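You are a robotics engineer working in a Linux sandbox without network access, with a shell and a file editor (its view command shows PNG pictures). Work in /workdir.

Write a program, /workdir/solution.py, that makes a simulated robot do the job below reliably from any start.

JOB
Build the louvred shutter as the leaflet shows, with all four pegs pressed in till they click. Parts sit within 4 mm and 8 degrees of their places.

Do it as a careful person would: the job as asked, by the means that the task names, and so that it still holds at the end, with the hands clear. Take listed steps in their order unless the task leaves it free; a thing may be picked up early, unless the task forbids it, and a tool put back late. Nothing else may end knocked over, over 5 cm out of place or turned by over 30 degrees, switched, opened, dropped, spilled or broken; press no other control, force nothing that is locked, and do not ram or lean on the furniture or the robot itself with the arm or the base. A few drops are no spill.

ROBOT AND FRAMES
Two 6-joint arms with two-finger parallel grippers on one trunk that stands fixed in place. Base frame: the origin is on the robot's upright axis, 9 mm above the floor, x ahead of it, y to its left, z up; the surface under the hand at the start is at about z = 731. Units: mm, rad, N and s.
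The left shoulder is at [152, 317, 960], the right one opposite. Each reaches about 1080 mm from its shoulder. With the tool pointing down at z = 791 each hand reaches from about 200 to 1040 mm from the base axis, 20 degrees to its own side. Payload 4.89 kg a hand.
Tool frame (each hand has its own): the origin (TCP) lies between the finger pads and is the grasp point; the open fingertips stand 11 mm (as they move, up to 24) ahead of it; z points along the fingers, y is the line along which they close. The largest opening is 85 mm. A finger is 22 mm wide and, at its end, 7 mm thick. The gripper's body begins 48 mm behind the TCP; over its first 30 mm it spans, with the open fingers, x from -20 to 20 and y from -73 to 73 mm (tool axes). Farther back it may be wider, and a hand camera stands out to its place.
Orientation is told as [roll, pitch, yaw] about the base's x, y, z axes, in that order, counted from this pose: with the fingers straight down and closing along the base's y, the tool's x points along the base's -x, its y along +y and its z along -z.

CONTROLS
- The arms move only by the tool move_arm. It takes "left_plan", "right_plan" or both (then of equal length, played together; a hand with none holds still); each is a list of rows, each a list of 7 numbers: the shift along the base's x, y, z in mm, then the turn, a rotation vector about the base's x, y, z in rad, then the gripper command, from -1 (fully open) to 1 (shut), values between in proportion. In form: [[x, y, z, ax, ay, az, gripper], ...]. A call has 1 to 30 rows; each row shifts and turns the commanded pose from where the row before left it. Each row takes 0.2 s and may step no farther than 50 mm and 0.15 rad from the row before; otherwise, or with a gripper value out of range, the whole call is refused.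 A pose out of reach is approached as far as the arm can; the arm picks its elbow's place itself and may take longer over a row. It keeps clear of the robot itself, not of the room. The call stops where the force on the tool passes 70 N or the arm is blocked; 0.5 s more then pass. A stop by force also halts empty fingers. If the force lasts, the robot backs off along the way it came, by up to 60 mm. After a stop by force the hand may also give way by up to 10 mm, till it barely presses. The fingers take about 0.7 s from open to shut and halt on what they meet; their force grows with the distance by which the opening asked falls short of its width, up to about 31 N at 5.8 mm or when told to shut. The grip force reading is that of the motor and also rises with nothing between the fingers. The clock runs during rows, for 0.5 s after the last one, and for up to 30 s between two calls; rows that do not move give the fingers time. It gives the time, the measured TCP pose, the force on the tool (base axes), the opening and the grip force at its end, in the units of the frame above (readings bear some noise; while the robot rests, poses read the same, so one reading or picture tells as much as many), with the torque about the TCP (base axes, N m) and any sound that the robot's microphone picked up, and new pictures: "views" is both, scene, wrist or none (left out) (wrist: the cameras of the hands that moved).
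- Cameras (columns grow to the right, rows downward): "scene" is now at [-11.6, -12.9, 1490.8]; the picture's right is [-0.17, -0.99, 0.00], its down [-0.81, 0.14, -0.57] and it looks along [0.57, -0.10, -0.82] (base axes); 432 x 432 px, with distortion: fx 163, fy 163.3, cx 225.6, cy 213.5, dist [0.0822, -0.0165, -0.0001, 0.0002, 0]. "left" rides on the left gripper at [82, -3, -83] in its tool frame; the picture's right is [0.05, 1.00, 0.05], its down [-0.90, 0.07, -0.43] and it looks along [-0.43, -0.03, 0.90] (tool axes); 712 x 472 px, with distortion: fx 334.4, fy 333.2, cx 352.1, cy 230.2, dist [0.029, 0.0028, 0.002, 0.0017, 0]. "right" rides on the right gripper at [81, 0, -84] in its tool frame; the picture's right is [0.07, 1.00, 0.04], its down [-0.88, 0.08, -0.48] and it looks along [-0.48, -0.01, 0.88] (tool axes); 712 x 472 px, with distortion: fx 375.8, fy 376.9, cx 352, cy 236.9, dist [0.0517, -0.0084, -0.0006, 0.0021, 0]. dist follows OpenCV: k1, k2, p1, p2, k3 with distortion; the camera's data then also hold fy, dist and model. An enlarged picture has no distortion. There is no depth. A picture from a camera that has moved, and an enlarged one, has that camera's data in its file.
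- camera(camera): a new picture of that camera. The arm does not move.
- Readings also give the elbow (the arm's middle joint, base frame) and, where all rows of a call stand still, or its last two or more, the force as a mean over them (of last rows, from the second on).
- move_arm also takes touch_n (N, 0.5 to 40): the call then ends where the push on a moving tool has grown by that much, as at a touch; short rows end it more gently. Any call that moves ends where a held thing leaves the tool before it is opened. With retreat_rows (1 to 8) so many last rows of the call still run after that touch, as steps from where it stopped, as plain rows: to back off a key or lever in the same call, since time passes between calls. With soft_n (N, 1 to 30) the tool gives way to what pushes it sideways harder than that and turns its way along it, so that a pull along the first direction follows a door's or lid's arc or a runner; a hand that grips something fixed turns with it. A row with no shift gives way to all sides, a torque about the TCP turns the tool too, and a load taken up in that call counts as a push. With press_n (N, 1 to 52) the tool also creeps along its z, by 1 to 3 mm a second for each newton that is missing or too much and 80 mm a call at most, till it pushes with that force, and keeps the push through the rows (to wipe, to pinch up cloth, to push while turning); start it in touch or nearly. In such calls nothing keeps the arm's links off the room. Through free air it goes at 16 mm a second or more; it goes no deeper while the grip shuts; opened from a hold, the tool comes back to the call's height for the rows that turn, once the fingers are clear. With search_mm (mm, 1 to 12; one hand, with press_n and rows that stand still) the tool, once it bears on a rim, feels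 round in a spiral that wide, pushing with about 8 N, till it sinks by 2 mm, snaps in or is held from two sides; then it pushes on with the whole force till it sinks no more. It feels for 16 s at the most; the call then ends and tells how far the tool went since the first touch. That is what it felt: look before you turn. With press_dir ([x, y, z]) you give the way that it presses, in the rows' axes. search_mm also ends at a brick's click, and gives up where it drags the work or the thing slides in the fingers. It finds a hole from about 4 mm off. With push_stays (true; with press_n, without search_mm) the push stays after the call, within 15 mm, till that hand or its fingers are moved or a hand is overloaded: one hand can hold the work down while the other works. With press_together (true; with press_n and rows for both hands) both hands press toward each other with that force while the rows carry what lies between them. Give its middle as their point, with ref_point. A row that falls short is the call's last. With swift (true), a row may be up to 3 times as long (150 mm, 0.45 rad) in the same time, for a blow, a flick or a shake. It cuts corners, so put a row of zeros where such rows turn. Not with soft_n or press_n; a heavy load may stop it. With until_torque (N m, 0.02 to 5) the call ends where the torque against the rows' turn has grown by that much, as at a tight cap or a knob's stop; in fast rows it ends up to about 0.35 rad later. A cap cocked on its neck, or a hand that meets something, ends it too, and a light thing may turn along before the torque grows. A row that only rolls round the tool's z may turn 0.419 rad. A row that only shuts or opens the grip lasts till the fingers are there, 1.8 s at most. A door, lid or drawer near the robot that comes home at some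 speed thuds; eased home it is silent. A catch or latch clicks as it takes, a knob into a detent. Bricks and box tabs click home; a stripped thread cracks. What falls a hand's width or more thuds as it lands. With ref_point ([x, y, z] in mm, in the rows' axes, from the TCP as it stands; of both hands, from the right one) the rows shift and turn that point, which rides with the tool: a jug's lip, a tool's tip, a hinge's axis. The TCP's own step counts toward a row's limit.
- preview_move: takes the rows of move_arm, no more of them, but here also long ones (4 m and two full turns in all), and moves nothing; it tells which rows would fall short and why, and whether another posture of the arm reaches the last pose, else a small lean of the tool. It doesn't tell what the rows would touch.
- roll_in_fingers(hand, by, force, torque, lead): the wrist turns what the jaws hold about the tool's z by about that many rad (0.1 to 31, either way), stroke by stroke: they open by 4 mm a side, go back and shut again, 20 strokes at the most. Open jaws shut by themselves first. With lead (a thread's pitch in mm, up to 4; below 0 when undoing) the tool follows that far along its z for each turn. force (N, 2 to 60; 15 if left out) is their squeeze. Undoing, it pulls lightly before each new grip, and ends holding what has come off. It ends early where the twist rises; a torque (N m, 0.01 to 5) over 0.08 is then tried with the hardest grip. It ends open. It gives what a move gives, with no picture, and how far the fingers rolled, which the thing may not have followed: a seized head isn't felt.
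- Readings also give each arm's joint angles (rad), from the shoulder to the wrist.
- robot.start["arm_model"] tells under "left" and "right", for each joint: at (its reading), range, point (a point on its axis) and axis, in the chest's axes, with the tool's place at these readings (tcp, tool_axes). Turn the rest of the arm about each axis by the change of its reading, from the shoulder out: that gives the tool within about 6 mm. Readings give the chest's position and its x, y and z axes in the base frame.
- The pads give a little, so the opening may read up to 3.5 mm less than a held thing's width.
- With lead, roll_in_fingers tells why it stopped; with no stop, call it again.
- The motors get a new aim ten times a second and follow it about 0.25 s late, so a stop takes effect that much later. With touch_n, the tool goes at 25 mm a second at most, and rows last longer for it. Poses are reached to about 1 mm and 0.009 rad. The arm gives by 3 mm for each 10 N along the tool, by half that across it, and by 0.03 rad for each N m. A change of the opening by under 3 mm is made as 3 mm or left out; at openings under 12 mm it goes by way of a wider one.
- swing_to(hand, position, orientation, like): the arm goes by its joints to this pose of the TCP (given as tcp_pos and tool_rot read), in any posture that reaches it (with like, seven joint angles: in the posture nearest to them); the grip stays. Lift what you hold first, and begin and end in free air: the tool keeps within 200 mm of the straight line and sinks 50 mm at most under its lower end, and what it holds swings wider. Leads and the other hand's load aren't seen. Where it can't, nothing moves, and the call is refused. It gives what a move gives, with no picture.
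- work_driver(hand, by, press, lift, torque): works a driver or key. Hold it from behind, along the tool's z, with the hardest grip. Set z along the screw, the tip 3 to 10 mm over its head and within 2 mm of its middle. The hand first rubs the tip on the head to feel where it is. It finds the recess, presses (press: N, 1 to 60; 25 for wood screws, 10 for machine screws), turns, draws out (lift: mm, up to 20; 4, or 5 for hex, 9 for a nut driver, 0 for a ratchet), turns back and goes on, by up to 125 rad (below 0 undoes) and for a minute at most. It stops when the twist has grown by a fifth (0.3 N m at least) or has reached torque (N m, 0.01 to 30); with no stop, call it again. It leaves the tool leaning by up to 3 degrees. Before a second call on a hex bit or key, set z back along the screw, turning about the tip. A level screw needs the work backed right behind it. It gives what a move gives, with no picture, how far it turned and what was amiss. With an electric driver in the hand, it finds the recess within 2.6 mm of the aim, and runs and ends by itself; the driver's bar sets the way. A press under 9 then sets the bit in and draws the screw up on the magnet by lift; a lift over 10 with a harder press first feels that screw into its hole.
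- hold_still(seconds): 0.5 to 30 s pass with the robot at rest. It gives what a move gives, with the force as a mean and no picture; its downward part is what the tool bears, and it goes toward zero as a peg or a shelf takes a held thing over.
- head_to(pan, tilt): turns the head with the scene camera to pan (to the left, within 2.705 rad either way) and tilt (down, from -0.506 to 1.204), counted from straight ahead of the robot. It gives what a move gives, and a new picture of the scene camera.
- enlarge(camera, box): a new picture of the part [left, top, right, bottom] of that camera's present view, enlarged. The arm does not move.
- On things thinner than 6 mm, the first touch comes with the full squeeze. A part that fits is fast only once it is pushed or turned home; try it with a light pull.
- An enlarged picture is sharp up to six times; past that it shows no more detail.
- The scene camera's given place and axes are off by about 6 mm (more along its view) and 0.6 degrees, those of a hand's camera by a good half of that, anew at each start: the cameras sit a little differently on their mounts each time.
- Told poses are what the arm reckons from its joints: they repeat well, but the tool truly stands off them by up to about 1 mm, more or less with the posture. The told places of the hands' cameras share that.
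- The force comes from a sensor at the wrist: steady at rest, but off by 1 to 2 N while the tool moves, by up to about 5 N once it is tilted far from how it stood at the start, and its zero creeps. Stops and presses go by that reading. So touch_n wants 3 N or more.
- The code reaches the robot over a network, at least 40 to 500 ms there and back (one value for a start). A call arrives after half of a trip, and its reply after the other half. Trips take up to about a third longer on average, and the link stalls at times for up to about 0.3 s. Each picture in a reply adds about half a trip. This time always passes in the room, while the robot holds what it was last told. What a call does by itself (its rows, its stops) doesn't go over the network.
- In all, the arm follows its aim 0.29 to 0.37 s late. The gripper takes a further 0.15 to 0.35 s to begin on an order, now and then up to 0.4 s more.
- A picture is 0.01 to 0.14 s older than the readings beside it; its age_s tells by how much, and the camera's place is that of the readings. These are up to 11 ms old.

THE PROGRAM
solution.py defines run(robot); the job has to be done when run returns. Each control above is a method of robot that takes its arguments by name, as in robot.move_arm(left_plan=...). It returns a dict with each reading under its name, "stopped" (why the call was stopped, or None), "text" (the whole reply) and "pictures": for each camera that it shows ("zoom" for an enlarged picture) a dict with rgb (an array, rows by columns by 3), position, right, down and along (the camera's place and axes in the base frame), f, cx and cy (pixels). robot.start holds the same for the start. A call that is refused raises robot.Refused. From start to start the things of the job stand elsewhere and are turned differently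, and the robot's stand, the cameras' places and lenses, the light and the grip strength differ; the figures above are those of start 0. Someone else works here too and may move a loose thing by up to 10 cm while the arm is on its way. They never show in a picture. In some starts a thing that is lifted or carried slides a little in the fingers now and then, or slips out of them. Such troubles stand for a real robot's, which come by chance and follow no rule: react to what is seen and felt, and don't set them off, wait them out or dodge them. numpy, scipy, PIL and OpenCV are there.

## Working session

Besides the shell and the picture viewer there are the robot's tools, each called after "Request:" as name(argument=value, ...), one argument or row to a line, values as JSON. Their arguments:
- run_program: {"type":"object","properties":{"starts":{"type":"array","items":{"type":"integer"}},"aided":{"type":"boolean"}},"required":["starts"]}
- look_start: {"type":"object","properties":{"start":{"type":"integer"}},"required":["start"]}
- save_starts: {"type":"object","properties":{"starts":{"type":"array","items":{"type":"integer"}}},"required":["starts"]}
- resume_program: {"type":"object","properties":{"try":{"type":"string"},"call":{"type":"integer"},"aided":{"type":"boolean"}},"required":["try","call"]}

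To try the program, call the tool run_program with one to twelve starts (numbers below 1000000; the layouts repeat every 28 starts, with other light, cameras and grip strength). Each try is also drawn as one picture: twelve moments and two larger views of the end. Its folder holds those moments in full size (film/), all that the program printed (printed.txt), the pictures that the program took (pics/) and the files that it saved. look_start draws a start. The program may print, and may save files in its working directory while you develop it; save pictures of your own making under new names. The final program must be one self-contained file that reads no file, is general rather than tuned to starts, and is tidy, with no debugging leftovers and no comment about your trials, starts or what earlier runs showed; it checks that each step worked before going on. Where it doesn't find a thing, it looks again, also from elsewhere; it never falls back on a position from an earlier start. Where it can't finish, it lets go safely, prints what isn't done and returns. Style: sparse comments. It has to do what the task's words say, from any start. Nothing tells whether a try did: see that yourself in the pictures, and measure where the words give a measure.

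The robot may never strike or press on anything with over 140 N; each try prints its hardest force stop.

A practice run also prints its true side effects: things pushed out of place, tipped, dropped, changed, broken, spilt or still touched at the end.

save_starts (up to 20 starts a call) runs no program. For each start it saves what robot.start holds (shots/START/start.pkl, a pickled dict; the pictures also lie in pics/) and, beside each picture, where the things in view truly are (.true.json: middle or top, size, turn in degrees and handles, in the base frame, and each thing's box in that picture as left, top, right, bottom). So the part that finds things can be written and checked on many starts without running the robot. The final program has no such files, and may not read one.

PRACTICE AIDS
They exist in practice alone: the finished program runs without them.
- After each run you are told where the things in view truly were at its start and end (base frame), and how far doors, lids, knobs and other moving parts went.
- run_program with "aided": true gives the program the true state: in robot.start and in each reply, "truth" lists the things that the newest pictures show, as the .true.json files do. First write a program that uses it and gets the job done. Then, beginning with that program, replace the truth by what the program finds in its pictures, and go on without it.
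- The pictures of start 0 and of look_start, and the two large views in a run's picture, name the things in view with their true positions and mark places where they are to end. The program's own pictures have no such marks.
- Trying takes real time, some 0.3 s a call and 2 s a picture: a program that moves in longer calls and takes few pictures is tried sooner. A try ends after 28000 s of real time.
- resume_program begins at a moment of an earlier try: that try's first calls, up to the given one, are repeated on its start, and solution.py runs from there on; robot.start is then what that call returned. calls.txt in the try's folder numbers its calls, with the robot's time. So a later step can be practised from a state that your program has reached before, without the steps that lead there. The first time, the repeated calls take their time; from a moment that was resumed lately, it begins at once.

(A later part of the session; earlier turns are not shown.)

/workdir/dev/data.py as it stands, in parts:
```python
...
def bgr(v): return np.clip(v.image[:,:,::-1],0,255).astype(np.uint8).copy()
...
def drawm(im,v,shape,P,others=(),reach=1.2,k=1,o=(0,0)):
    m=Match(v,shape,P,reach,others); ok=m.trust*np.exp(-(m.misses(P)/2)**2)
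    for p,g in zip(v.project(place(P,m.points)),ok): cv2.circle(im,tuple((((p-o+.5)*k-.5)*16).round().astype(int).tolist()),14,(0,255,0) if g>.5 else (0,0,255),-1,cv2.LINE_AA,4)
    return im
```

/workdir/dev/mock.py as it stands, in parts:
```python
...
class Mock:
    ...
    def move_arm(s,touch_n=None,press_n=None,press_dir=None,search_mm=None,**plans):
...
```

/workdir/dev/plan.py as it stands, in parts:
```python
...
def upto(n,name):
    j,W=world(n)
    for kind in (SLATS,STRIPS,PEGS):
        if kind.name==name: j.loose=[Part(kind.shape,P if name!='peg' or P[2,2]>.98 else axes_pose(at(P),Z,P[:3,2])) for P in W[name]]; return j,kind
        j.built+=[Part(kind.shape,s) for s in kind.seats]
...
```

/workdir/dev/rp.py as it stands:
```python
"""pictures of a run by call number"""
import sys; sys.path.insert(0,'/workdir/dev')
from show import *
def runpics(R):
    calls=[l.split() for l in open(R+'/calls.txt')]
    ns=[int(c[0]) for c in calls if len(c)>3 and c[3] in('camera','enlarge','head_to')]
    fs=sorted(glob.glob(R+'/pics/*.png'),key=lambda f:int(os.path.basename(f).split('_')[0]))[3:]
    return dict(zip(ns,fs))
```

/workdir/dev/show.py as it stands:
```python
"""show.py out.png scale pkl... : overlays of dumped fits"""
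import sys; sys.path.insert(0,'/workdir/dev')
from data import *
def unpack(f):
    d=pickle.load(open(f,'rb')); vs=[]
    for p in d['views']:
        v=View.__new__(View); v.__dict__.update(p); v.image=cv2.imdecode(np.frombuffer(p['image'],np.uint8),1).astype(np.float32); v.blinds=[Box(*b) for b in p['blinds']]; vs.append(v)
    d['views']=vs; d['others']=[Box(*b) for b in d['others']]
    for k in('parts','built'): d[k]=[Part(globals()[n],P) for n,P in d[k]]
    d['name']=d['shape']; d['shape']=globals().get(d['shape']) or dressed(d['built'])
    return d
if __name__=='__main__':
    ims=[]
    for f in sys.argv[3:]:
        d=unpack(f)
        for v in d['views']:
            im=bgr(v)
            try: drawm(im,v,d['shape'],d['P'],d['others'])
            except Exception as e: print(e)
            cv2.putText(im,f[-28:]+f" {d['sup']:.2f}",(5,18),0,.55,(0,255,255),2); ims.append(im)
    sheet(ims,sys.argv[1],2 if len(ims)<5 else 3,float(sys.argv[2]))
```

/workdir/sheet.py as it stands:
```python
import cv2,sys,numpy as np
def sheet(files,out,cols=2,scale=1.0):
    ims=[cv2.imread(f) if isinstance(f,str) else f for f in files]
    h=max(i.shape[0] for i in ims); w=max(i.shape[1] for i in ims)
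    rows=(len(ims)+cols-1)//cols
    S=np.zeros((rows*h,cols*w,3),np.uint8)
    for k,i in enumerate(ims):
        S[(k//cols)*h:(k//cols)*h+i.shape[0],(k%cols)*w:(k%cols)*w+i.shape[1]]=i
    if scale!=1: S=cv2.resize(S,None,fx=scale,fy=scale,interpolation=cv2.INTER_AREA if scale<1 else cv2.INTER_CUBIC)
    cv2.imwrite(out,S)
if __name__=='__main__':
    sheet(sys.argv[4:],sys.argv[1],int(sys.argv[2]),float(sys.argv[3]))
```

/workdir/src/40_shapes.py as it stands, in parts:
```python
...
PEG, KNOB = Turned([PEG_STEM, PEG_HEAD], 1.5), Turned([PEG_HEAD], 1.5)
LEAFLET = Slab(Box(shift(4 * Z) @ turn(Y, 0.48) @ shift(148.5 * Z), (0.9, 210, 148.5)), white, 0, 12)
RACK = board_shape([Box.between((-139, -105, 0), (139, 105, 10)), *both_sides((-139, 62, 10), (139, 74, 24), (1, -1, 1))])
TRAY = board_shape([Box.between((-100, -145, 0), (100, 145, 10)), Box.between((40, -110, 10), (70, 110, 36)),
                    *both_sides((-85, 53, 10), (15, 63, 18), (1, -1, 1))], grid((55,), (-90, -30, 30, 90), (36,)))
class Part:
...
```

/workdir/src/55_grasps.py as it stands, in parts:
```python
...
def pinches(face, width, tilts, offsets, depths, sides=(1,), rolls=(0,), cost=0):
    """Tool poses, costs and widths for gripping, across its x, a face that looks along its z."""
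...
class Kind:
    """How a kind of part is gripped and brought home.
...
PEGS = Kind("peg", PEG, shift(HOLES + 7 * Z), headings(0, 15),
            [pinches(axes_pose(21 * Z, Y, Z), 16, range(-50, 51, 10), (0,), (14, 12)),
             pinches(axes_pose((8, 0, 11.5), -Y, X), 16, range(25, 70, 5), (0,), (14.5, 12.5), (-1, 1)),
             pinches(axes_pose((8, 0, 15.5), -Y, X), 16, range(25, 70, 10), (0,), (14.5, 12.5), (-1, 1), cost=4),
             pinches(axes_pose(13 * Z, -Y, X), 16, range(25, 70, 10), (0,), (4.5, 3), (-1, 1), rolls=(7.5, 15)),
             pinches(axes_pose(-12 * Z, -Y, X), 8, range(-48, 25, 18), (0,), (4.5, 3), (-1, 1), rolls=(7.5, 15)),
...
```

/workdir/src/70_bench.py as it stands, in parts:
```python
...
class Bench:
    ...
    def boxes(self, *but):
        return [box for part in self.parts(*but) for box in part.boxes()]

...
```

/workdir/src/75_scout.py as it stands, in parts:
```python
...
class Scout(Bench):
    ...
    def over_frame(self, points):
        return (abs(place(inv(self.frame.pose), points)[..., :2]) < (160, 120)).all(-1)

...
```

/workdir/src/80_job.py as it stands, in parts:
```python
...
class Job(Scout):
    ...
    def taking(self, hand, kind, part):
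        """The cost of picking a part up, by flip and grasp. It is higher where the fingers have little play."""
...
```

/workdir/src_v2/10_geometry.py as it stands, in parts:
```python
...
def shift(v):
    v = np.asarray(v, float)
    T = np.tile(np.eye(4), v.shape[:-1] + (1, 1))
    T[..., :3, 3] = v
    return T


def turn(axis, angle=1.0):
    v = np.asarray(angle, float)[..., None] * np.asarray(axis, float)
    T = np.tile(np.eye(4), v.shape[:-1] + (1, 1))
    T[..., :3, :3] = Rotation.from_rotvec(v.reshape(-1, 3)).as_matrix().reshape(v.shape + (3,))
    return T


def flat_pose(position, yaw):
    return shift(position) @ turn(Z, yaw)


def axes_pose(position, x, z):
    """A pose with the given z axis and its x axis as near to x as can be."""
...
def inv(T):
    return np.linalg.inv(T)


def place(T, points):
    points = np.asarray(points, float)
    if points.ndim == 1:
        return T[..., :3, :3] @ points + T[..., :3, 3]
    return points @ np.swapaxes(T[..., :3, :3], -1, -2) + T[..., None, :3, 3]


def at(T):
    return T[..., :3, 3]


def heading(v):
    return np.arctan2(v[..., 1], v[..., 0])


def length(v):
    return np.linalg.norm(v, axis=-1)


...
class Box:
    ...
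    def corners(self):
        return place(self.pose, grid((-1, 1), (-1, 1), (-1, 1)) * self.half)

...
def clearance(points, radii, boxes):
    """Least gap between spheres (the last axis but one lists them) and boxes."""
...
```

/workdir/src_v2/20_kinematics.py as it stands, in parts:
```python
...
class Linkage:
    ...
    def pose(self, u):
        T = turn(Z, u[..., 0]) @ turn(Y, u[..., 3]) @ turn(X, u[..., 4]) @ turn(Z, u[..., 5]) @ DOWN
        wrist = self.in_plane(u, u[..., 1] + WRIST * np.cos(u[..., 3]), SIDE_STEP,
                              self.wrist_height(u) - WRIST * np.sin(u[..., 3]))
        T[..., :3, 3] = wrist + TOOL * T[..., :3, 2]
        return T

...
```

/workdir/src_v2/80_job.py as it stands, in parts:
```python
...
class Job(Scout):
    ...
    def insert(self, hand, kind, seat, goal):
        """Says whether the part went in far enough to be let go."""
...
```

View /workdir/v/a.png

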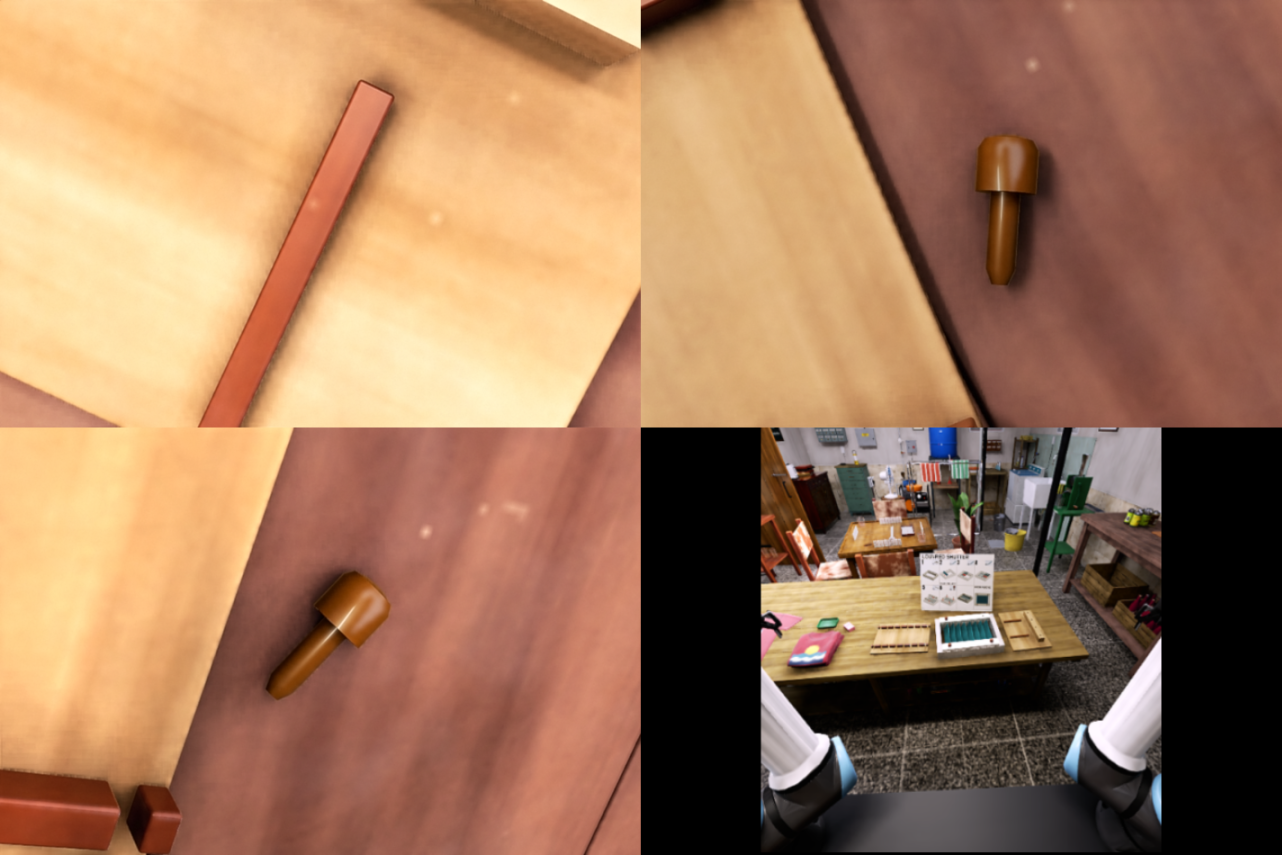

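```bash
cd /workdir && export OMP_NUM_THREADS=1; cat dev/data.py | head -30; cat > /tmp/a.py <<'E'
import sys; sys.path.insert(0,'/workdir/dev')
from rp import *
R='runs/018_start334'
ims=[]
for f in ('f229_pick','f257_stray','f293_pick'):
    d=unpack(f'{R}/{f}.pkl')
    rk=[p for p in d['parts'] if p.shape is RACK][0]
    print(f,at(rk.pose),np.degrees(heading(rk.pose[:3,0])),[ (t['name'],t['centre'],t.get('turn')) for t in d['truth'] if 'rack' in t['name'] or 'board' in t['name']])
    print((inv(rk.pose)@d['P']).round(2)[:3])
    v=d['views'][-1 if 'pick' in f else 2]; im=bgr(v); drawm(im,v,d['shape'],d['P'],d['others']); drawm(im,v,RACK,rk.pose,[]); ims.append(im)
d=unpack(f'{R}/f279_find_board.pkl'); v=d['views'][0]; im=bgr(v); drawm(im,v,d['shape'],d['P'],d['others']); ims.append(im)
sheet(ims,'v/a.png',2,0.9)
E
python /tmp/a.py
```

```text
import sys,os,glob,json,pickle
os.chdir('/workdir'); sys.path.insert(0,'/workdir')
from sheet import sheet
for f in sorted(glob.glob('src/*.py')): exec(compile(open(f).read(),f,'exec'))
np.set_printoptions(precision=2,suppress=True,linewidth=200)
STARTS=[s for s in range(112,140) if s not in(124,138)]
def pic(f):
    d=json.load(open(f[:-4]+'.json')); d['rgb']=cv2.imread(f)[:,:,::-1]
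    return d
def load(s):
    r=[x for x in glob.glob(f'runs/0*_start{s}') if int(x[5:8])<=10][0]
    meta,truth=pickle.load(open(r+'/meta.pkl','rb'))
    fs=sorted(glob.glob(r+'/pics/*.png'))[3:]
    fs=fs[:len(meta)]
    vs=[]
    for f,m in zip(fs,meta):
        v=View(pic(f)); v.label=m['label'].split()[0]; v.T=m['T']; v.file=f
        v.cam=m['cam'] if m['cam']!='zoom' else (m['label'].split()+['scene'])[1]
        if v.cam!='scene': v.blinds=[b.moved(m['T'][v.cam]) for b in hand_boxes(85)]
        vs.append(v)
    return vs,truth
def bgr(v): return np.clip(v.image[:,:,::-1],0,255).astype(np.uint8).copy()
def draw(im,v,shape,pose,col=(0,0,255),others=()):
    e=shape.outline(place(inv(pose),at(v.pose))); P=place(pose,e[:,0]); P=P[v.sees(P,others)]
    for p in v.project(P): cv2.circle(im,tuple((p*16).round().astype(int).tolist()),12,col,-1,cv2.LINE_AA,4)
    return im
def tpose(t,z=None): return flat_pose([*t['centre'][:2],t['centre'][2] if z is None else z],np.radians(t['yaw']))
def dyaw(A,B,m=360): return (np.degrees(heading(A[:3,0])-heading(B[:3,0]))+m/2)%m-m/2
def loadc(s):
    vs,tr=load(s); c=pickle.load(open('dev/cal.pkl','rb'))[s]
f229_pick [839.03 292.01 741.23] -106.06634709824316 [('slat board', [840.0, 292.0, 755.0], None)]
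[[  0.26   0.18   0.95 146.49]
 [ -0.08  -0.97   0.21   3.49]
 [  0.96  -0.13  -0.23  20.08]]
f257_stray [833.37 267.01 741.73] -107.31286062955732 [('slat board', [846.0, 303.0, 755.0], None)]
[[ -0.32   0.07  -0.94 115.8 ]
 [  0.08  -0.99  -0.1    2.45]
 [ -0.94  -0.11   0.31  18.02]]
f293_pick [809.37 321.99 741.32] -107.03805363420034 [('slat board', [810.0, 322.0, 755.0], None)]
[[  0.06   0.2    0.98 158.5 ]
 [ -0.15  -0.97   0.2    6.74]
 [  0.99  -0.16  -0.03  18.35]]
```

View /workdir/v/a.png

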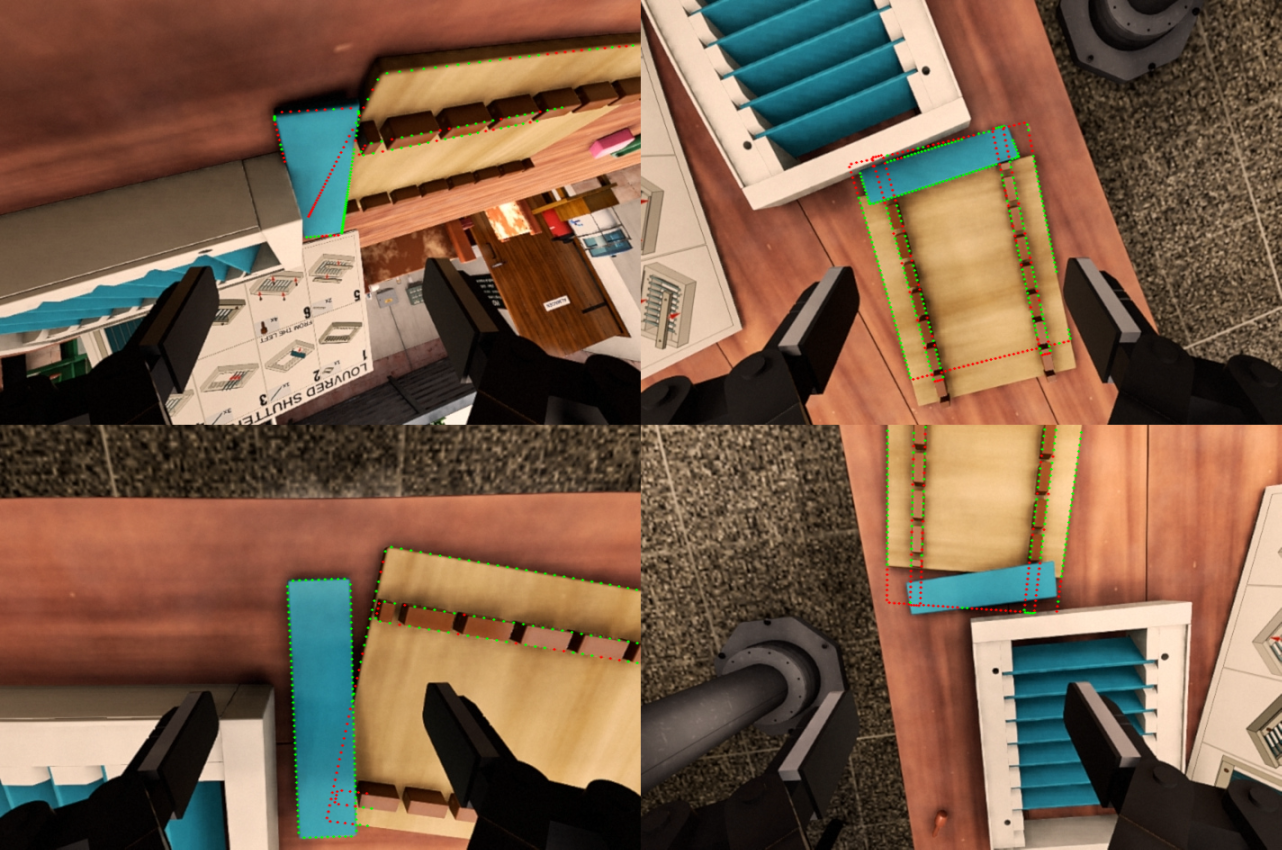

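```bash
cd /workdir && for f in runs/01[4-8]_start*/log.txt; do awk -v f=$(echo $f | cut -d/ -f2) '/jaws (left|right) 0 ->/{j=$1" w"$8" "$10" "$11" "$12} /left the tool/{print f, j, "| slip", $1, $9,$10; w=1} w&&/\] find /{print "      ->", substr($0,index($0,"find"),110); w=0}' $f; done
```

```text
014_start2 [318 w15.6 [860.1 258.6 806.4] | slip [321 13 (left
      -> find PEG missing 0 [877 316 776] [837 320 763] [824 127 753] [ 765 -447  763]
017_start18 [123 w5.9 [861.3 97.1 793.8] | slip [126 9 (right
      -> find SLAT missing 0 [886 165 769] [874 131 769] [896 199 769] [907 233 769] [886  95 766]
017_start65 [380 w15.1 [ 644.9 -376.8 | slip [390 2 (right
      -> find PEG missing 0 [1027 -221  740]
018_start318 [48 w6.0 [822. 378.4 804.1] | slip [51 6 (left
      -> find SLAT missing 0 [824 342 780] [825 307 780] [822 378 780] [823 414 780] [825 234 780] [826 198 780] [826 1
018_start318 [318 w6.0 [796.2 234. 814.1] | slip [319 6 (right
      -> find SLAT missing 0 [818 234 780]
018_start318 [435 w16.0 [ 896.8 -402.1 | slip [438 6 (right
      -> find PEG missing 1 [ 992 -489  757] [ 835 -471  758] [ 893 -295  758]
018_start328 [132 w6.0 [724.7 376.5 800.2] | slip [133 6 (left
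      -> find SLAT missing 0 [715 408 777] [740 343 777] [753 310 777] [722 375 777]
018_start328 [278 w39.9 [ 863.2 -153.6 | slip [281 19 (right
      -> find STRIP missing 0 [854 -99 784] [822 -85 770]
018_start333 [177 w6.1 [809.6 187.9 794.3] | slip [178 6 (right
      -> find SLAT missing 0 [800 295 770] [826 191 770]
018_start334 [182 w5.9 [783.8 177.1 796.5] | slip [183 6 (right
      -> find SLAT missing 0 [814 205 772] [798 150 762]
```

```bash
cd /workdir && cp -r src src_v3 && cat dev/ed.py && sed -n '1,150p' src/50_seeing.py
```

```text
import glob
def sub(f,a,b,n=1):
    f=glob.glob(f'/workdir/src/{f}*')[0] if f.isdigit() else f
    s=open(f).read(); assert a in s,(f,a); open(f,'w').write(s.replace(a,b,n))
def method(f,name,new):
    """replace a def (method or function) by name"""
    import re
    f=glob.glob(f'/workdir/src/{f}*')[0] if f.isdigit() else f
    s=open(f).read(); m=re.search(r'^( *)def '+name+r'\(.*?\n(?=\n*(?:\1(?! )\S|\S|\Z))',s,re.S|re.M); assert m,name
    open(f,'w').write(s[:m.start()]+new.lstrip('\n')+s[m.end():] if new else s[:m.start()]+s[m.end():].lstrip('\n'))
# ------------------------------------------------------------------ seeing

def harmonics(angle, signed):
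    return np.stack([f(n * angle) for n in ((1, 3) if signed else (2, 4)) for f in (np.cos, np.sin)], -1) * (0.8, 0.8, 0.6, 0.6)


def edge_field(image, colour):
    """Strength and direction of edges: those that lead out of a colour, or any if none is given."""
    values = colour(image)[..., None] if colour else np.log(image + 20)
    gx, gy = (ndimage.gaussian_filter(values, (1, 1, 0), order) for order in ((0, 1, 0), (1, 0, 0)))
    if colour:
        strength = np.hypot(gx, gy)
        return harmonics(np.arctan2(-gy, -gx)[..., 0], True) * strength / np.hypot(strength, 0.15)
    gx, gy = (g - ndimage.gaussian_filter(g, (1.5, 1.5, 0)) for g in (gx, gy))
    double = ndimage.gaussian_filter(np.stack([(gx * gx - gy * gy).sum(-1), 2 * (gx * gy).sum(-1)], -1), (0.7, 0.7, 0))
    return harmonics(heading(double) / 2, False) * (length(double) / (length(double) + 0.0015))[..., None]


def sweep(views, shape, stances, centre, half, cell, block=400, apart=30, others=(), by_colour=True):
    """Slides the shape, in each stance, over a level area. Gives (score, pose) of the best places."""
    eye, count = at(views[0].pose), np.maximum(np.ceil(2 * np.ones(2) * half / block), 1).astype(int)
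    colour = shape.colour if by_colour else None
    side = np.ceil(2 * np.ones(2) * half / count / cell).astype(int)
    reach = max(length(box.corners()).max() for box in shape.boxes)
    slant = (length((centre - eye)[:2]) + np.max(half)) / (eye[2] - centre[2])
    pad = int(reach * np.hypot(1, min(slant, 1.5)) / cell) + 3
    origin = centre - cell * np.r_[side * count / 2 + pad, 0]
    columns, rows = side * count + 2 * pad
    ground = origin + cell * np.stack([*np.meshgrid(np.arange(columns), np.arange(rows)), np.zeros((rows, columns))], -1)
    field, best_margin = np.zeros((rows, columns, 4), np.float32), np.zeros((rows, columns))
    for view in views:
        pixels = view.project(ground)
        margin = ndimage.distance_transform_cdt(np.pad(view.sees(ground, others), 1))[1:-1, 1:-1]
        smooth = cv2.GaussianBlur(view.image, None, max(0.4 * cell / view.pixel_mm(centre), 0.5))
        use = margin > np.maximum(best_margin, 2)
        field[use], best_margin[use] = edge_field(view.sample(pixels, smooth), colour)[use], margin[use]

    def dropped(points):
        return (eye + (points - eye) * ((centre[2] - eye[2]) / np.minimum(points[:, 2] - eye[2], -1))[:, None])[:, :2]

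    scores = np.zeros((count[1] * side[1], count[0] * side[0]), np.float32)
    choice = np.zeros(scores.shape, int)
    for i, j in grid(range(count[0]), range(count[1])).astype(int) * side:
        window = np.ascontiguousarray(field[j:j + side[1] + 2 * pad, i:i + side[0] + 2 * pad])
        middle = origin[:2] + cell * (np.array((i, j)) + side / 2 + pad)
        here = np.s_[j:j + side[1], i:i + side[0]]
        for k, stance in enumerate(stances if window.any() else ()):
            pose = shift((*middle, 0)) @ stance
            p, along, out = np.swapaxes(shape.outline(place(inv(pose), eye)), 0, 1)
            spots, normals = edge_normals(lambda q: dropped(place(pose, q)), p, along, out)
            spots = np.clip((spots - middle) / cell + pad, 0, 2 * pad).round().astype(int)
            low, high = spots.min(0), spots.max(0)
            kernel = np.zeros((*(high - low + 1)[::-1], 4), np.float32)
            np.add.at(kernel, tuple((spots - low).T[::-1]), harmonics(heading(normals), colour) / len(p))
            score = cv2.matchTemplate(window[low[1]:high[1] + side[1], low[0]:high[0] + side[0]], kernel, cv2.TM_CCORR)
            choice[here][score > scores[here]] = k
            scores[here] = np.maximum(scores[here], score)
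    peaks = np.argwhere((scores == ndimage.maximum_filter(scores, int(2 * apart / cell) | 1)) & (scores > 0.1))
    peaks = sorted(peaks, key=lambda ji: -scores[tuple(ji)])[:80]
    return [(scores[j, i], shift(ground[j + pad, i + pad] * (1, 1, 0)) @ stances[choice[j, i]]) for j, i in peaks]


def edge_normals(project, points, along, out):
    spots = project(points)
    normals = unit(project(points + 0.2 * along) - spots)[:, ::-1] * (1, -1)
    return spots, normals * np.sign((normals * (project(points + 0.2 * out) - spots)).sum(-1, keepdims=True))


class Match:
    """Where a view shows the edges of a shape that is expected within reach mm of a pose."""

    def __init__(self, view, shape, pose, reach, others=()):
        edges = shape.outline(place(inv(pose), at(view.pose)))
        for sideways in (-1.5, 1.5):
            edges = edges[view.sees(place(pose, edges[:, 0] + sideways * edges[:, 2]), others)]
        self.view, self.points, self.outward, self.sought = view, edges[:, 0], edges[:, 2], len(edges)
        spots, self.normals = edge_normals(lambda q: view.project(place(pose, q)), *np.swapaxes(edges, 0, 1))
        self.scale = np.maximum(view.depth(place(pose, self.points)), 20) / view.focal[0]
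        pitch = np.maximum(reach / self.scale / 8, 0.5)
        steps = np.arange(-14, 15)
        across = (pitch[:, None] * self.normals)[:, None, None]
        lines = spots[:, None, None] + across * steps[:, None] + across[..., ::-1] * (1, -1) * np.arange(-2, 3)[:, None, None]
        profile = view.sample(lines).mean(1)
        slope = length(ndimage.gaussian_filter1d(profile, 1, 1, 1))
        contrast = np.maximum(slope - ndimage.uniform_filter1d(slope, 15, 1), 0) / (length(profile) + 20)
        merit = contrast / (contrast + 0.03) * (slope == ndimage.maximum_filter1d(slope, 3, 1))
        if shape.colour:
            inside = shape.colour(profile)
            inside = np.exp(2 * (inside - inside.max(1, keepdims=True))) if shape.colour is white else inside
            step = np.roll(inside, 3, 1) - np.roll(inside, -3, 1) * (0.6 if shape.colour is teal else 1)
            merit *= np.clip(step + 0.6 * (shape.colour is reddish), 0, 1)
        k = np.argmax((merit * np.exp(-(steps / 10) ** 2))[:, 4:-4], 1) + 4
        n = np.arange(len(k))
        before, peak, after = slope[n, k - 1], slope[n, k], slope[n, k + 1]
        fine = np.clip(0.5 * (after - before) / np.maximum(2 * peak - before - after, 1e-6), -0.5, 0.5)
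        self.pixels = spots + self.normals * (pitch * (steps[k] + fine))[:, None]
        self.trust = ramp(merit[n, k], 0.1, 0.35) * view.inside(self.pixels)
        self.blur = 0.25 + 0.35 * self.scale

    def misses(self, pose, camera=None):
        """Distances from the found edges, in units of their accuracy."""
        return ((self.view.project(place(pose, self.points), camera) - self.pixels) * self.normals).sum(-1) * self.scale / self.blur

    def agreeing(self, pose, camera=None):
        return self.trust * np.exp(-(self.misses(pose, camera) / 2) ** 2)


def solve(misses, trust, spread, start, softness):
    """Robust least squares with a prior of the given spread around zero."""
    x = start.copy()
    for _ in range(4):
        r = misses(x)
        J = np.stack([(misses(x + 0.001 * step) - r) / 0.001 for step in np.diag(spread)], 1)
        w = 0.2 * trust / (1 + (r / softness) ** 2) ** 2
        x -= spread * np.linalg.solve(J.T @ (w[:, None] * J) + np.eye(len(x)), J.T @ (w * r) + x / spread)
    return x


def fit(views, shape, pose, spread, reach=6, others=()):
    """Lays the shape on its edges. The spread tells how far it may be off, along and about its own axes.

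    Gives the pose and the share of its visible outline that the views confirm, marked down for each end that they don't.
    """
    spread, d = np.array(spread, float), np.zeros(6)
    for width in np.geomspace(max(reach, 1.2), 1.2, 3 + (reach > 3) + (reach > 8)):
        matches = [Match(view, shape, nudged(pose, d), width, others) for view in views]
        if sum(m.sought for m in matches) < 12:
            return pose, 0.0
        d = solve(lambda x: np.concatenate([m.misses(nudged(pose, x)) for m in matches]),
                  np.concatenate([m.trust for m in matches]), spread, d,
                  np.maximum(width / np.concatenate([m.blur for m in matches]), 2.5))
    pose = nudged(pose, d)
    support = np.concatenate([m.agreeing(pose) for m in matches]).mean()
    matches = [Match(view, shape, pose, 3.5, others) for view in views if shape.ends]
    for end in shape.ends:
        trust = np.concatenate([m.trust[m.outward @ end > 0.3] for m in matches])
        support *= np.interp(trust.mean(), (0.1, 0.4), (0.5, 1)) if len(trust) > 2 else 1
    return pose, support


def sliding(shape, normal, play, wobble=0.6):
    """The spread of a shape that can slide and turn on a plane, given by its normal in the shape's axes."""
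    across = abs(normal) > 0.7
    levers = length(np.cross(np.eye(3)[:, None], shape.hull)).max(1)
    spread = np.r_[np.where(across, 0.6, play), np.where(across, play, wobble) / levers]
    return spread * (1, 1, 1, 1, 1, FIXED if shape is PEG else 1)


def distinct(shape, found):
    """Of (merit, pose) pairs, those that do not lie in a better one."""
```

```bash
cd /workdir && export OMP_NUM_THREADS=1 OPENBLAS_NUM_THREADS=1; cat > dev/t15.py <<'E'
"""monte carlo: which grasp sets free a randomly lying peg"""
import sys; sys.path.insert(0,'/workdir/dev')
from plan import *
def yawed(p,a): return shift(p)@turn(X,np.radians(a))@axes_pose(0*X,-Y,X)
SETS=dict(now=[(PEGS.grasps,PEGS.costs,PEGS.widths)],
 headneg=[pinches(axes_pose(12*Z,-Y,X),16,(-45,-30,-15,0,15),(0,),(5,3),(-1,1),rolls=(0,7.5))],
 yaw=[pinches(yawed(11*Z,a),16,(-30,0,30),(0,),(5,3),(-1,1),rolls=(0,7.5)) for a in(-20,20)],
 ends=[pinches(axes_pose(0*X,Z,X),38,(0,),(-6,0,6),(3,),rolls=(-12,12))],
 tip=[pinches(axes_pose(-20*Z,-Y,X),8,(-45,-30,-15,0,15),(0,),(5,3),(-1,1))],
 top=[pinches(axes_pose(21*Z,-Y,X),16,(-15,0,15,30),(0,),(5,3),(-1,1))])
KS={k:Kind('peg',PEG,PEGS.seats,PEGS.flips,v,PEGS.shorts,31,PEGS.marks) for k,v in SETS.items()}
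def one(n):
    rng=np.random.default_rng(n); j,_=upto(n,'peg'); own=[p for p in j.loose if p.pose[2,2]<.5]; j.loose=[]; out=[]
    T=j.fixtures[TRAY].pose
    for k in range(22):
        if k<len(own): part=own[k]
        else:
            while 1:
                c=at(own[rng.integers(len(own))].pose if k%2 else T@shift(55*X))+rng.uniform(-110,110,3); c[2]=j.table+8
                q=place(inv(T),c); r=place(inv(j.fixtures[RACK].pose),c)
                if (abs(q[:2])<(90,135)).all() or (abs(r[:2])<(129,95)).all(): c[2]+=10
                part=Part(PEG,flat_pose(c,rng.uniform(0,7))@turn(Y,np.pi/2)); h=place(part.pose,PEG.hull)
                if not j.over_frame(c) and clearance(h[None],np.zeros(len(h)),j.boxes())[0]>-.5: break
        res={s:int(sum(np.isfinite(j.taking(h,K,part)).sum() for h in j.hands)) for s,K in KS.items()}
        if res['now']<3 or k<2 and res['now']<30:
            h=place(part.pose,PEG.hull); near=min(((clearance((h+Z)[None],np.zeros(len(h)),[b for b in p.boxes() if b.corners()[:,2].max()>h[:,2].min()+2])[0],nm) for nm,p in dict(frame=j.frame,rack=j.fixtures[RACK],tray=j.fixtures[TRAY],leaf=j.fixtures[LEAFLET]).items()))
            print(n,'own' if k<2 else '   ',at(part.pose).round(),f'dist {min(length((at(part.pose)-h.linkage.shoulder)[:2]) for h in j.hands):.0f} {near[1]} {near[0]:.0f}',list(res.values()),flush=True)
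if __name__=='__main__':
    from multiprocessing import Pool
    print(list(KS),[len(K.grasps) for K in KS.values()],len(Ws)*22)
    Pool(2).map(one,sorted(Ws),1)
E
timeout 570 python dev/t15.py
```

```text
['now', 'headneg', 'yaw', 'ends', 'tip', 'top'] [213, 40, 48, 6, 20, 16] 572
2     [881. 186. 767.] dist 854 tray 7 [0, 72, 41, 0, 0, 6]
2     [ 712. -420.  767.] dist 652 rack 2 [0, 0, 0, 1, 0, 0]
3     [1036.  -80.  746.] dist 1034 frame 60 [0, 0, 0, 0, 0, 0]
6 own [998. -28. 749.] dist 1017 leaf 31 [9, 4, 2, 0, 0, 0]
6     [1103.   44.  749.] dist 1109 leaf 39 [0, 0, 0, 0, 0, 0]
6     [ 994. -413.  749.] dist 934 tray 2 [0, 0, 2, 0, 0, 3]
6     [1041.   38.  749.] dist 1052 leaf -0 [0, 0, 0, 0, 0, 0]
6     [1079.    1.  749.] dist 1102 leaf 9 [0, 0, 0, 0, 0, 0]
6     [ 841. -367.  759.] dist 782 tray 1 [2, 8, 16, 0, 0, 0]
6     [1070.   81.  749.] dist 1066 leaf 16 [0, 0, 0, 0, 0, 0]
6     [1005. -104.  749.] dist 996 frame 22 [0, 9, 3, 0, 0, 0]
7     [1015. -409.  751.] dist 955 tray 1 [2, 8, 14, 0, 0, 8]
8     [ 894. -653.  748.] dist 866 tray 3 [2, 54, 37, 0, 0, 16]
7     [ 962. -310.  761.] dist 908 tray 0 [0, 6, 10, 0, 0, 0]
10 own [ 836. -471.  747.] dist 778 tray 6 [11, 37, 44, 0, 0, 12]
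10     [ 967. -457.  748.] dist 907 tray -0 [0, 37, 28, 0, 0, 8]
9     [ 902. -355.  760.] dist 845 tray -0 [0, 55, 37, 0, 0, 16]
11     [1015. -286.  744.] dist 964 tray 5 [2, 31, 26, 0, 0, 2]
11     [1071. -175.  744.] dist 1040 frame 60 [0, 0, 0, 0, 0, 0]
14     [ 972. -298.  749.] dist 920 tray 5 [0, 0, 2, 0, 0, 8]
14     [1140. -183.  739.] dist 1105 leaf 25 [0, 0, 0, 0, 0, 0]
14     [1101. -166.  739.] dist 1072 leaf 1 [0, 0, 0, 0, 0, 0]
14     [1091. -186.  739.] dist 1057 leaf 5 [0, 0, 0, 0, 0, 0]
15 own [924. 409. 760.] dist 864 tray 3 [19, 0, 0, 0, 8, 0]
15     [854. 406. 760.] dist 794 tray 1 [0, 37, 0, 0, 0, 0]
16 own [ 826. -448.  755.] dist 766 rack 6 [27, 0, 1, 0, 0, 0]
15     [784. 508. 760.] dist 729 tray 1 [0, 0, 8, 0, 0, 0]
15     [923. 424. 760.] dist 863 tray 4 [0, 22, 18, 0, 0, 16]
18 own [ 645. -468.  765.] dist 587 tray 3 [29, 0, 16, 0, 0, 16]
18     [ 791. -476.  766.] dist 734 tray 1 [0, 20, 16, 0, 0, 2]
18     [ 836. -541.  766.] dist 785 tray 0 [0, 0, 0, 0, 0, 0]
19     [ 853. -507.  754.] dist 798 tray 0 [0, 0, 0, 0, 0, 0]
19     [ 741. -377.  764.] dist 682 tray 1 [0, 4, 14, 0, 4, 0]
20     [ 998. -200.  764.] dist 963 tray 2 [0, 0, 0, 0, 0, 2]
21     [ 869. -329.  753.] dist 814 tray -0 [2, 0, 4, 0, 1, 0]
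23     [ 823. -459.  763.] dist 764 tray 1 [0, 16, 20, 0, 0, 6]
24 own [1036. -206.  738.] dist 999 tray 33 [21, 2, 3, 0, 0, 4]
24     [ 958. -136.  738.] dist 942 tray 3 [2, 19, 16, 0, 0, 4]
24     [1018.  -42.  738.] dist 1030 leaf 4 [2, 0, 6, 0, 0, 0]
27     [746. 388. 753.] dist 687 tray 5 [2, 10, 14, 0, 0, 2]
```

```bash
cd /workdir && cat > solution.py <<'E'
import numpy as np
def run(robot):
    def show(r):
        print(r['clock'], r['left_tcp_pos'], r['left_contact_force'], r['left_opening'], r['stopped'], [l for l in r['text'].split('\n') if not l.startswith(('clock','left','right','chest','head','stopped'))])
        print([(t['name'][-8:], t['centre']) for t in r.get('truth', []) if t['name'].endswith(('peg','strip','frame'))])
    show(robot.move_arm(left_plan=[[0,0,0,0,0,0,1]], views='wrist'))
    show(robot.move_arm(left_plan=[[0,0,0,0,0,0,1]]*3, press_n=8, search_mm=4, press_dir=[0,0,-1], views='wrist'))
E
```

```text
(no output)
```

Request:
resume_program(
  try="018_start334",
  call=508,
  aided=true,
)

```text
start 334: the program ran to its end; ended at 1057 s after 2 calls; force stops 0; side effects: sh peg0 is still touched; picture: runs/019_start334/film.png
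truly, at the start (base frame, mm): white shutter frame middle [848.0, -40.0, 766.0], turned -98.0 degrees; teal slat middle [875.0, 413.0, 773.0], turned 74.0 degrees; teal slat middle [865.0, 379.0, 773.0], turned 74.0 degrees; teal slat middle [855.0, 344.0, 773.0], turned 74.0 degrees; teal slat middle [845.0, 309.0, 773.0], turned 74.0 degrees; teal slat middle [835.0, 275.0, 773.0], turned 74.0 degrees; teal slat middle [825.0, 240.0, 773.0], turned 74.0 degrees; teal slat middle [815.0, 206.0, 773.0], turned 74.0 degrees; teal slat middle [805.0, 171.0, 773.0], turned 74.0 degrees; white cover strip middle [763.0, -274.0, 767.0], turned -169.0 degrees; white cover strip middle [786.0, -362.0, 767.0], turned -174.0 degrees; wooden peg middle [642.0, -137.0, 751.0], turned -124.0 degrees; wooden peg middle [757.0, -411.0, 774.0], turned 155.0 degrees; wooden peg middle [796.0, -428.0, 774.0], turned 25.0 degrees; wooden peg middle [591.0, -392.0, 751.0], turned -70.0 degrees; peg board middle [784.0, -354.0, 761.0], turned -86.0 degrees
truly, at the end (base frame, mm): white shutter frame middle [848.0, -40.0, 766.0], turned -98.0 degrees; teal slat middle [842.0, -84.0, 765.0], turned 82.0 degrees; teal slat middle [846.0, -54.0, 765.0], turned 82.0 degrees; teal slat middle [849.0, -24.0, 765.0], turned 82.0 degrees; teal slat middle [854.0, 5.0, 765.0], turned 82.0 degrees; teal slat middle [857.0, 35.0, 765.0], turned 82.0 degrees; teal slat middle [862.0, 65.0, 765.0], turned 82.0 degrees; teal slat middle [837.0, -113.0, 765.0], turned 82.0 degrees; teal slat middle [833.0, -143.0, 765.0], turned -98.0 degrees; white cover strip middle [934.0, -51.0, 791.0], turned -98.0 degrees; white cover strip middle [752.0, -27.0, 791.0], turned 82.0 degrees; wooden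 peg middle [958.0, 50.0, 816.0], turned 118.0 degrees; wooden peg middle [758.0, -411.0, 774.0], turned 155.0 degrees; shutter leaflet middle [1130.0, -27.0, 875.0], turned -110.0 degrees; slat board middle [810.0, 322.0, 755.0], turned -107.0 degrees
1039.9 [949.8, 67.3, 833.5] [3.2, -0.3, -0.4] 16.1 None []
[('er frame', [848.0, -40.0, 766.0]), ('er strip', [942.0, -53.0, 791.0]), ('er strip', [752.0, -27.0, 791.0]), ('oden peg', [957.0, 49.0, 816.0]), ('oden peg', [758.0, -411.0, 774.0]), ('oden peg', [767.0, 73.0, 792.0]), ('oden peg', [591.0, -392.0, 751.0])]
1057.3 [949.9, 68.6, 830.1] [-0.5, -0.9, 4.7] 16.1 None ['the left tool went since the first touch: [0.4, 1.1, -3.4]']
[('er frame', [848.0, -40.0, 766.0]), ('er strip', [934.0, -51.0, 791.0]), ('er strip', [752.0, -27.0, 791.0]), ('oden peg', [957.0, 50.0, 816.0]), ('oden peg', [758.0, -411.0, 774.0]), ('oden peg', [767.0, 73.0, 792.0]), ('oden peg', [591.0, -392.0, 751.0])]
```

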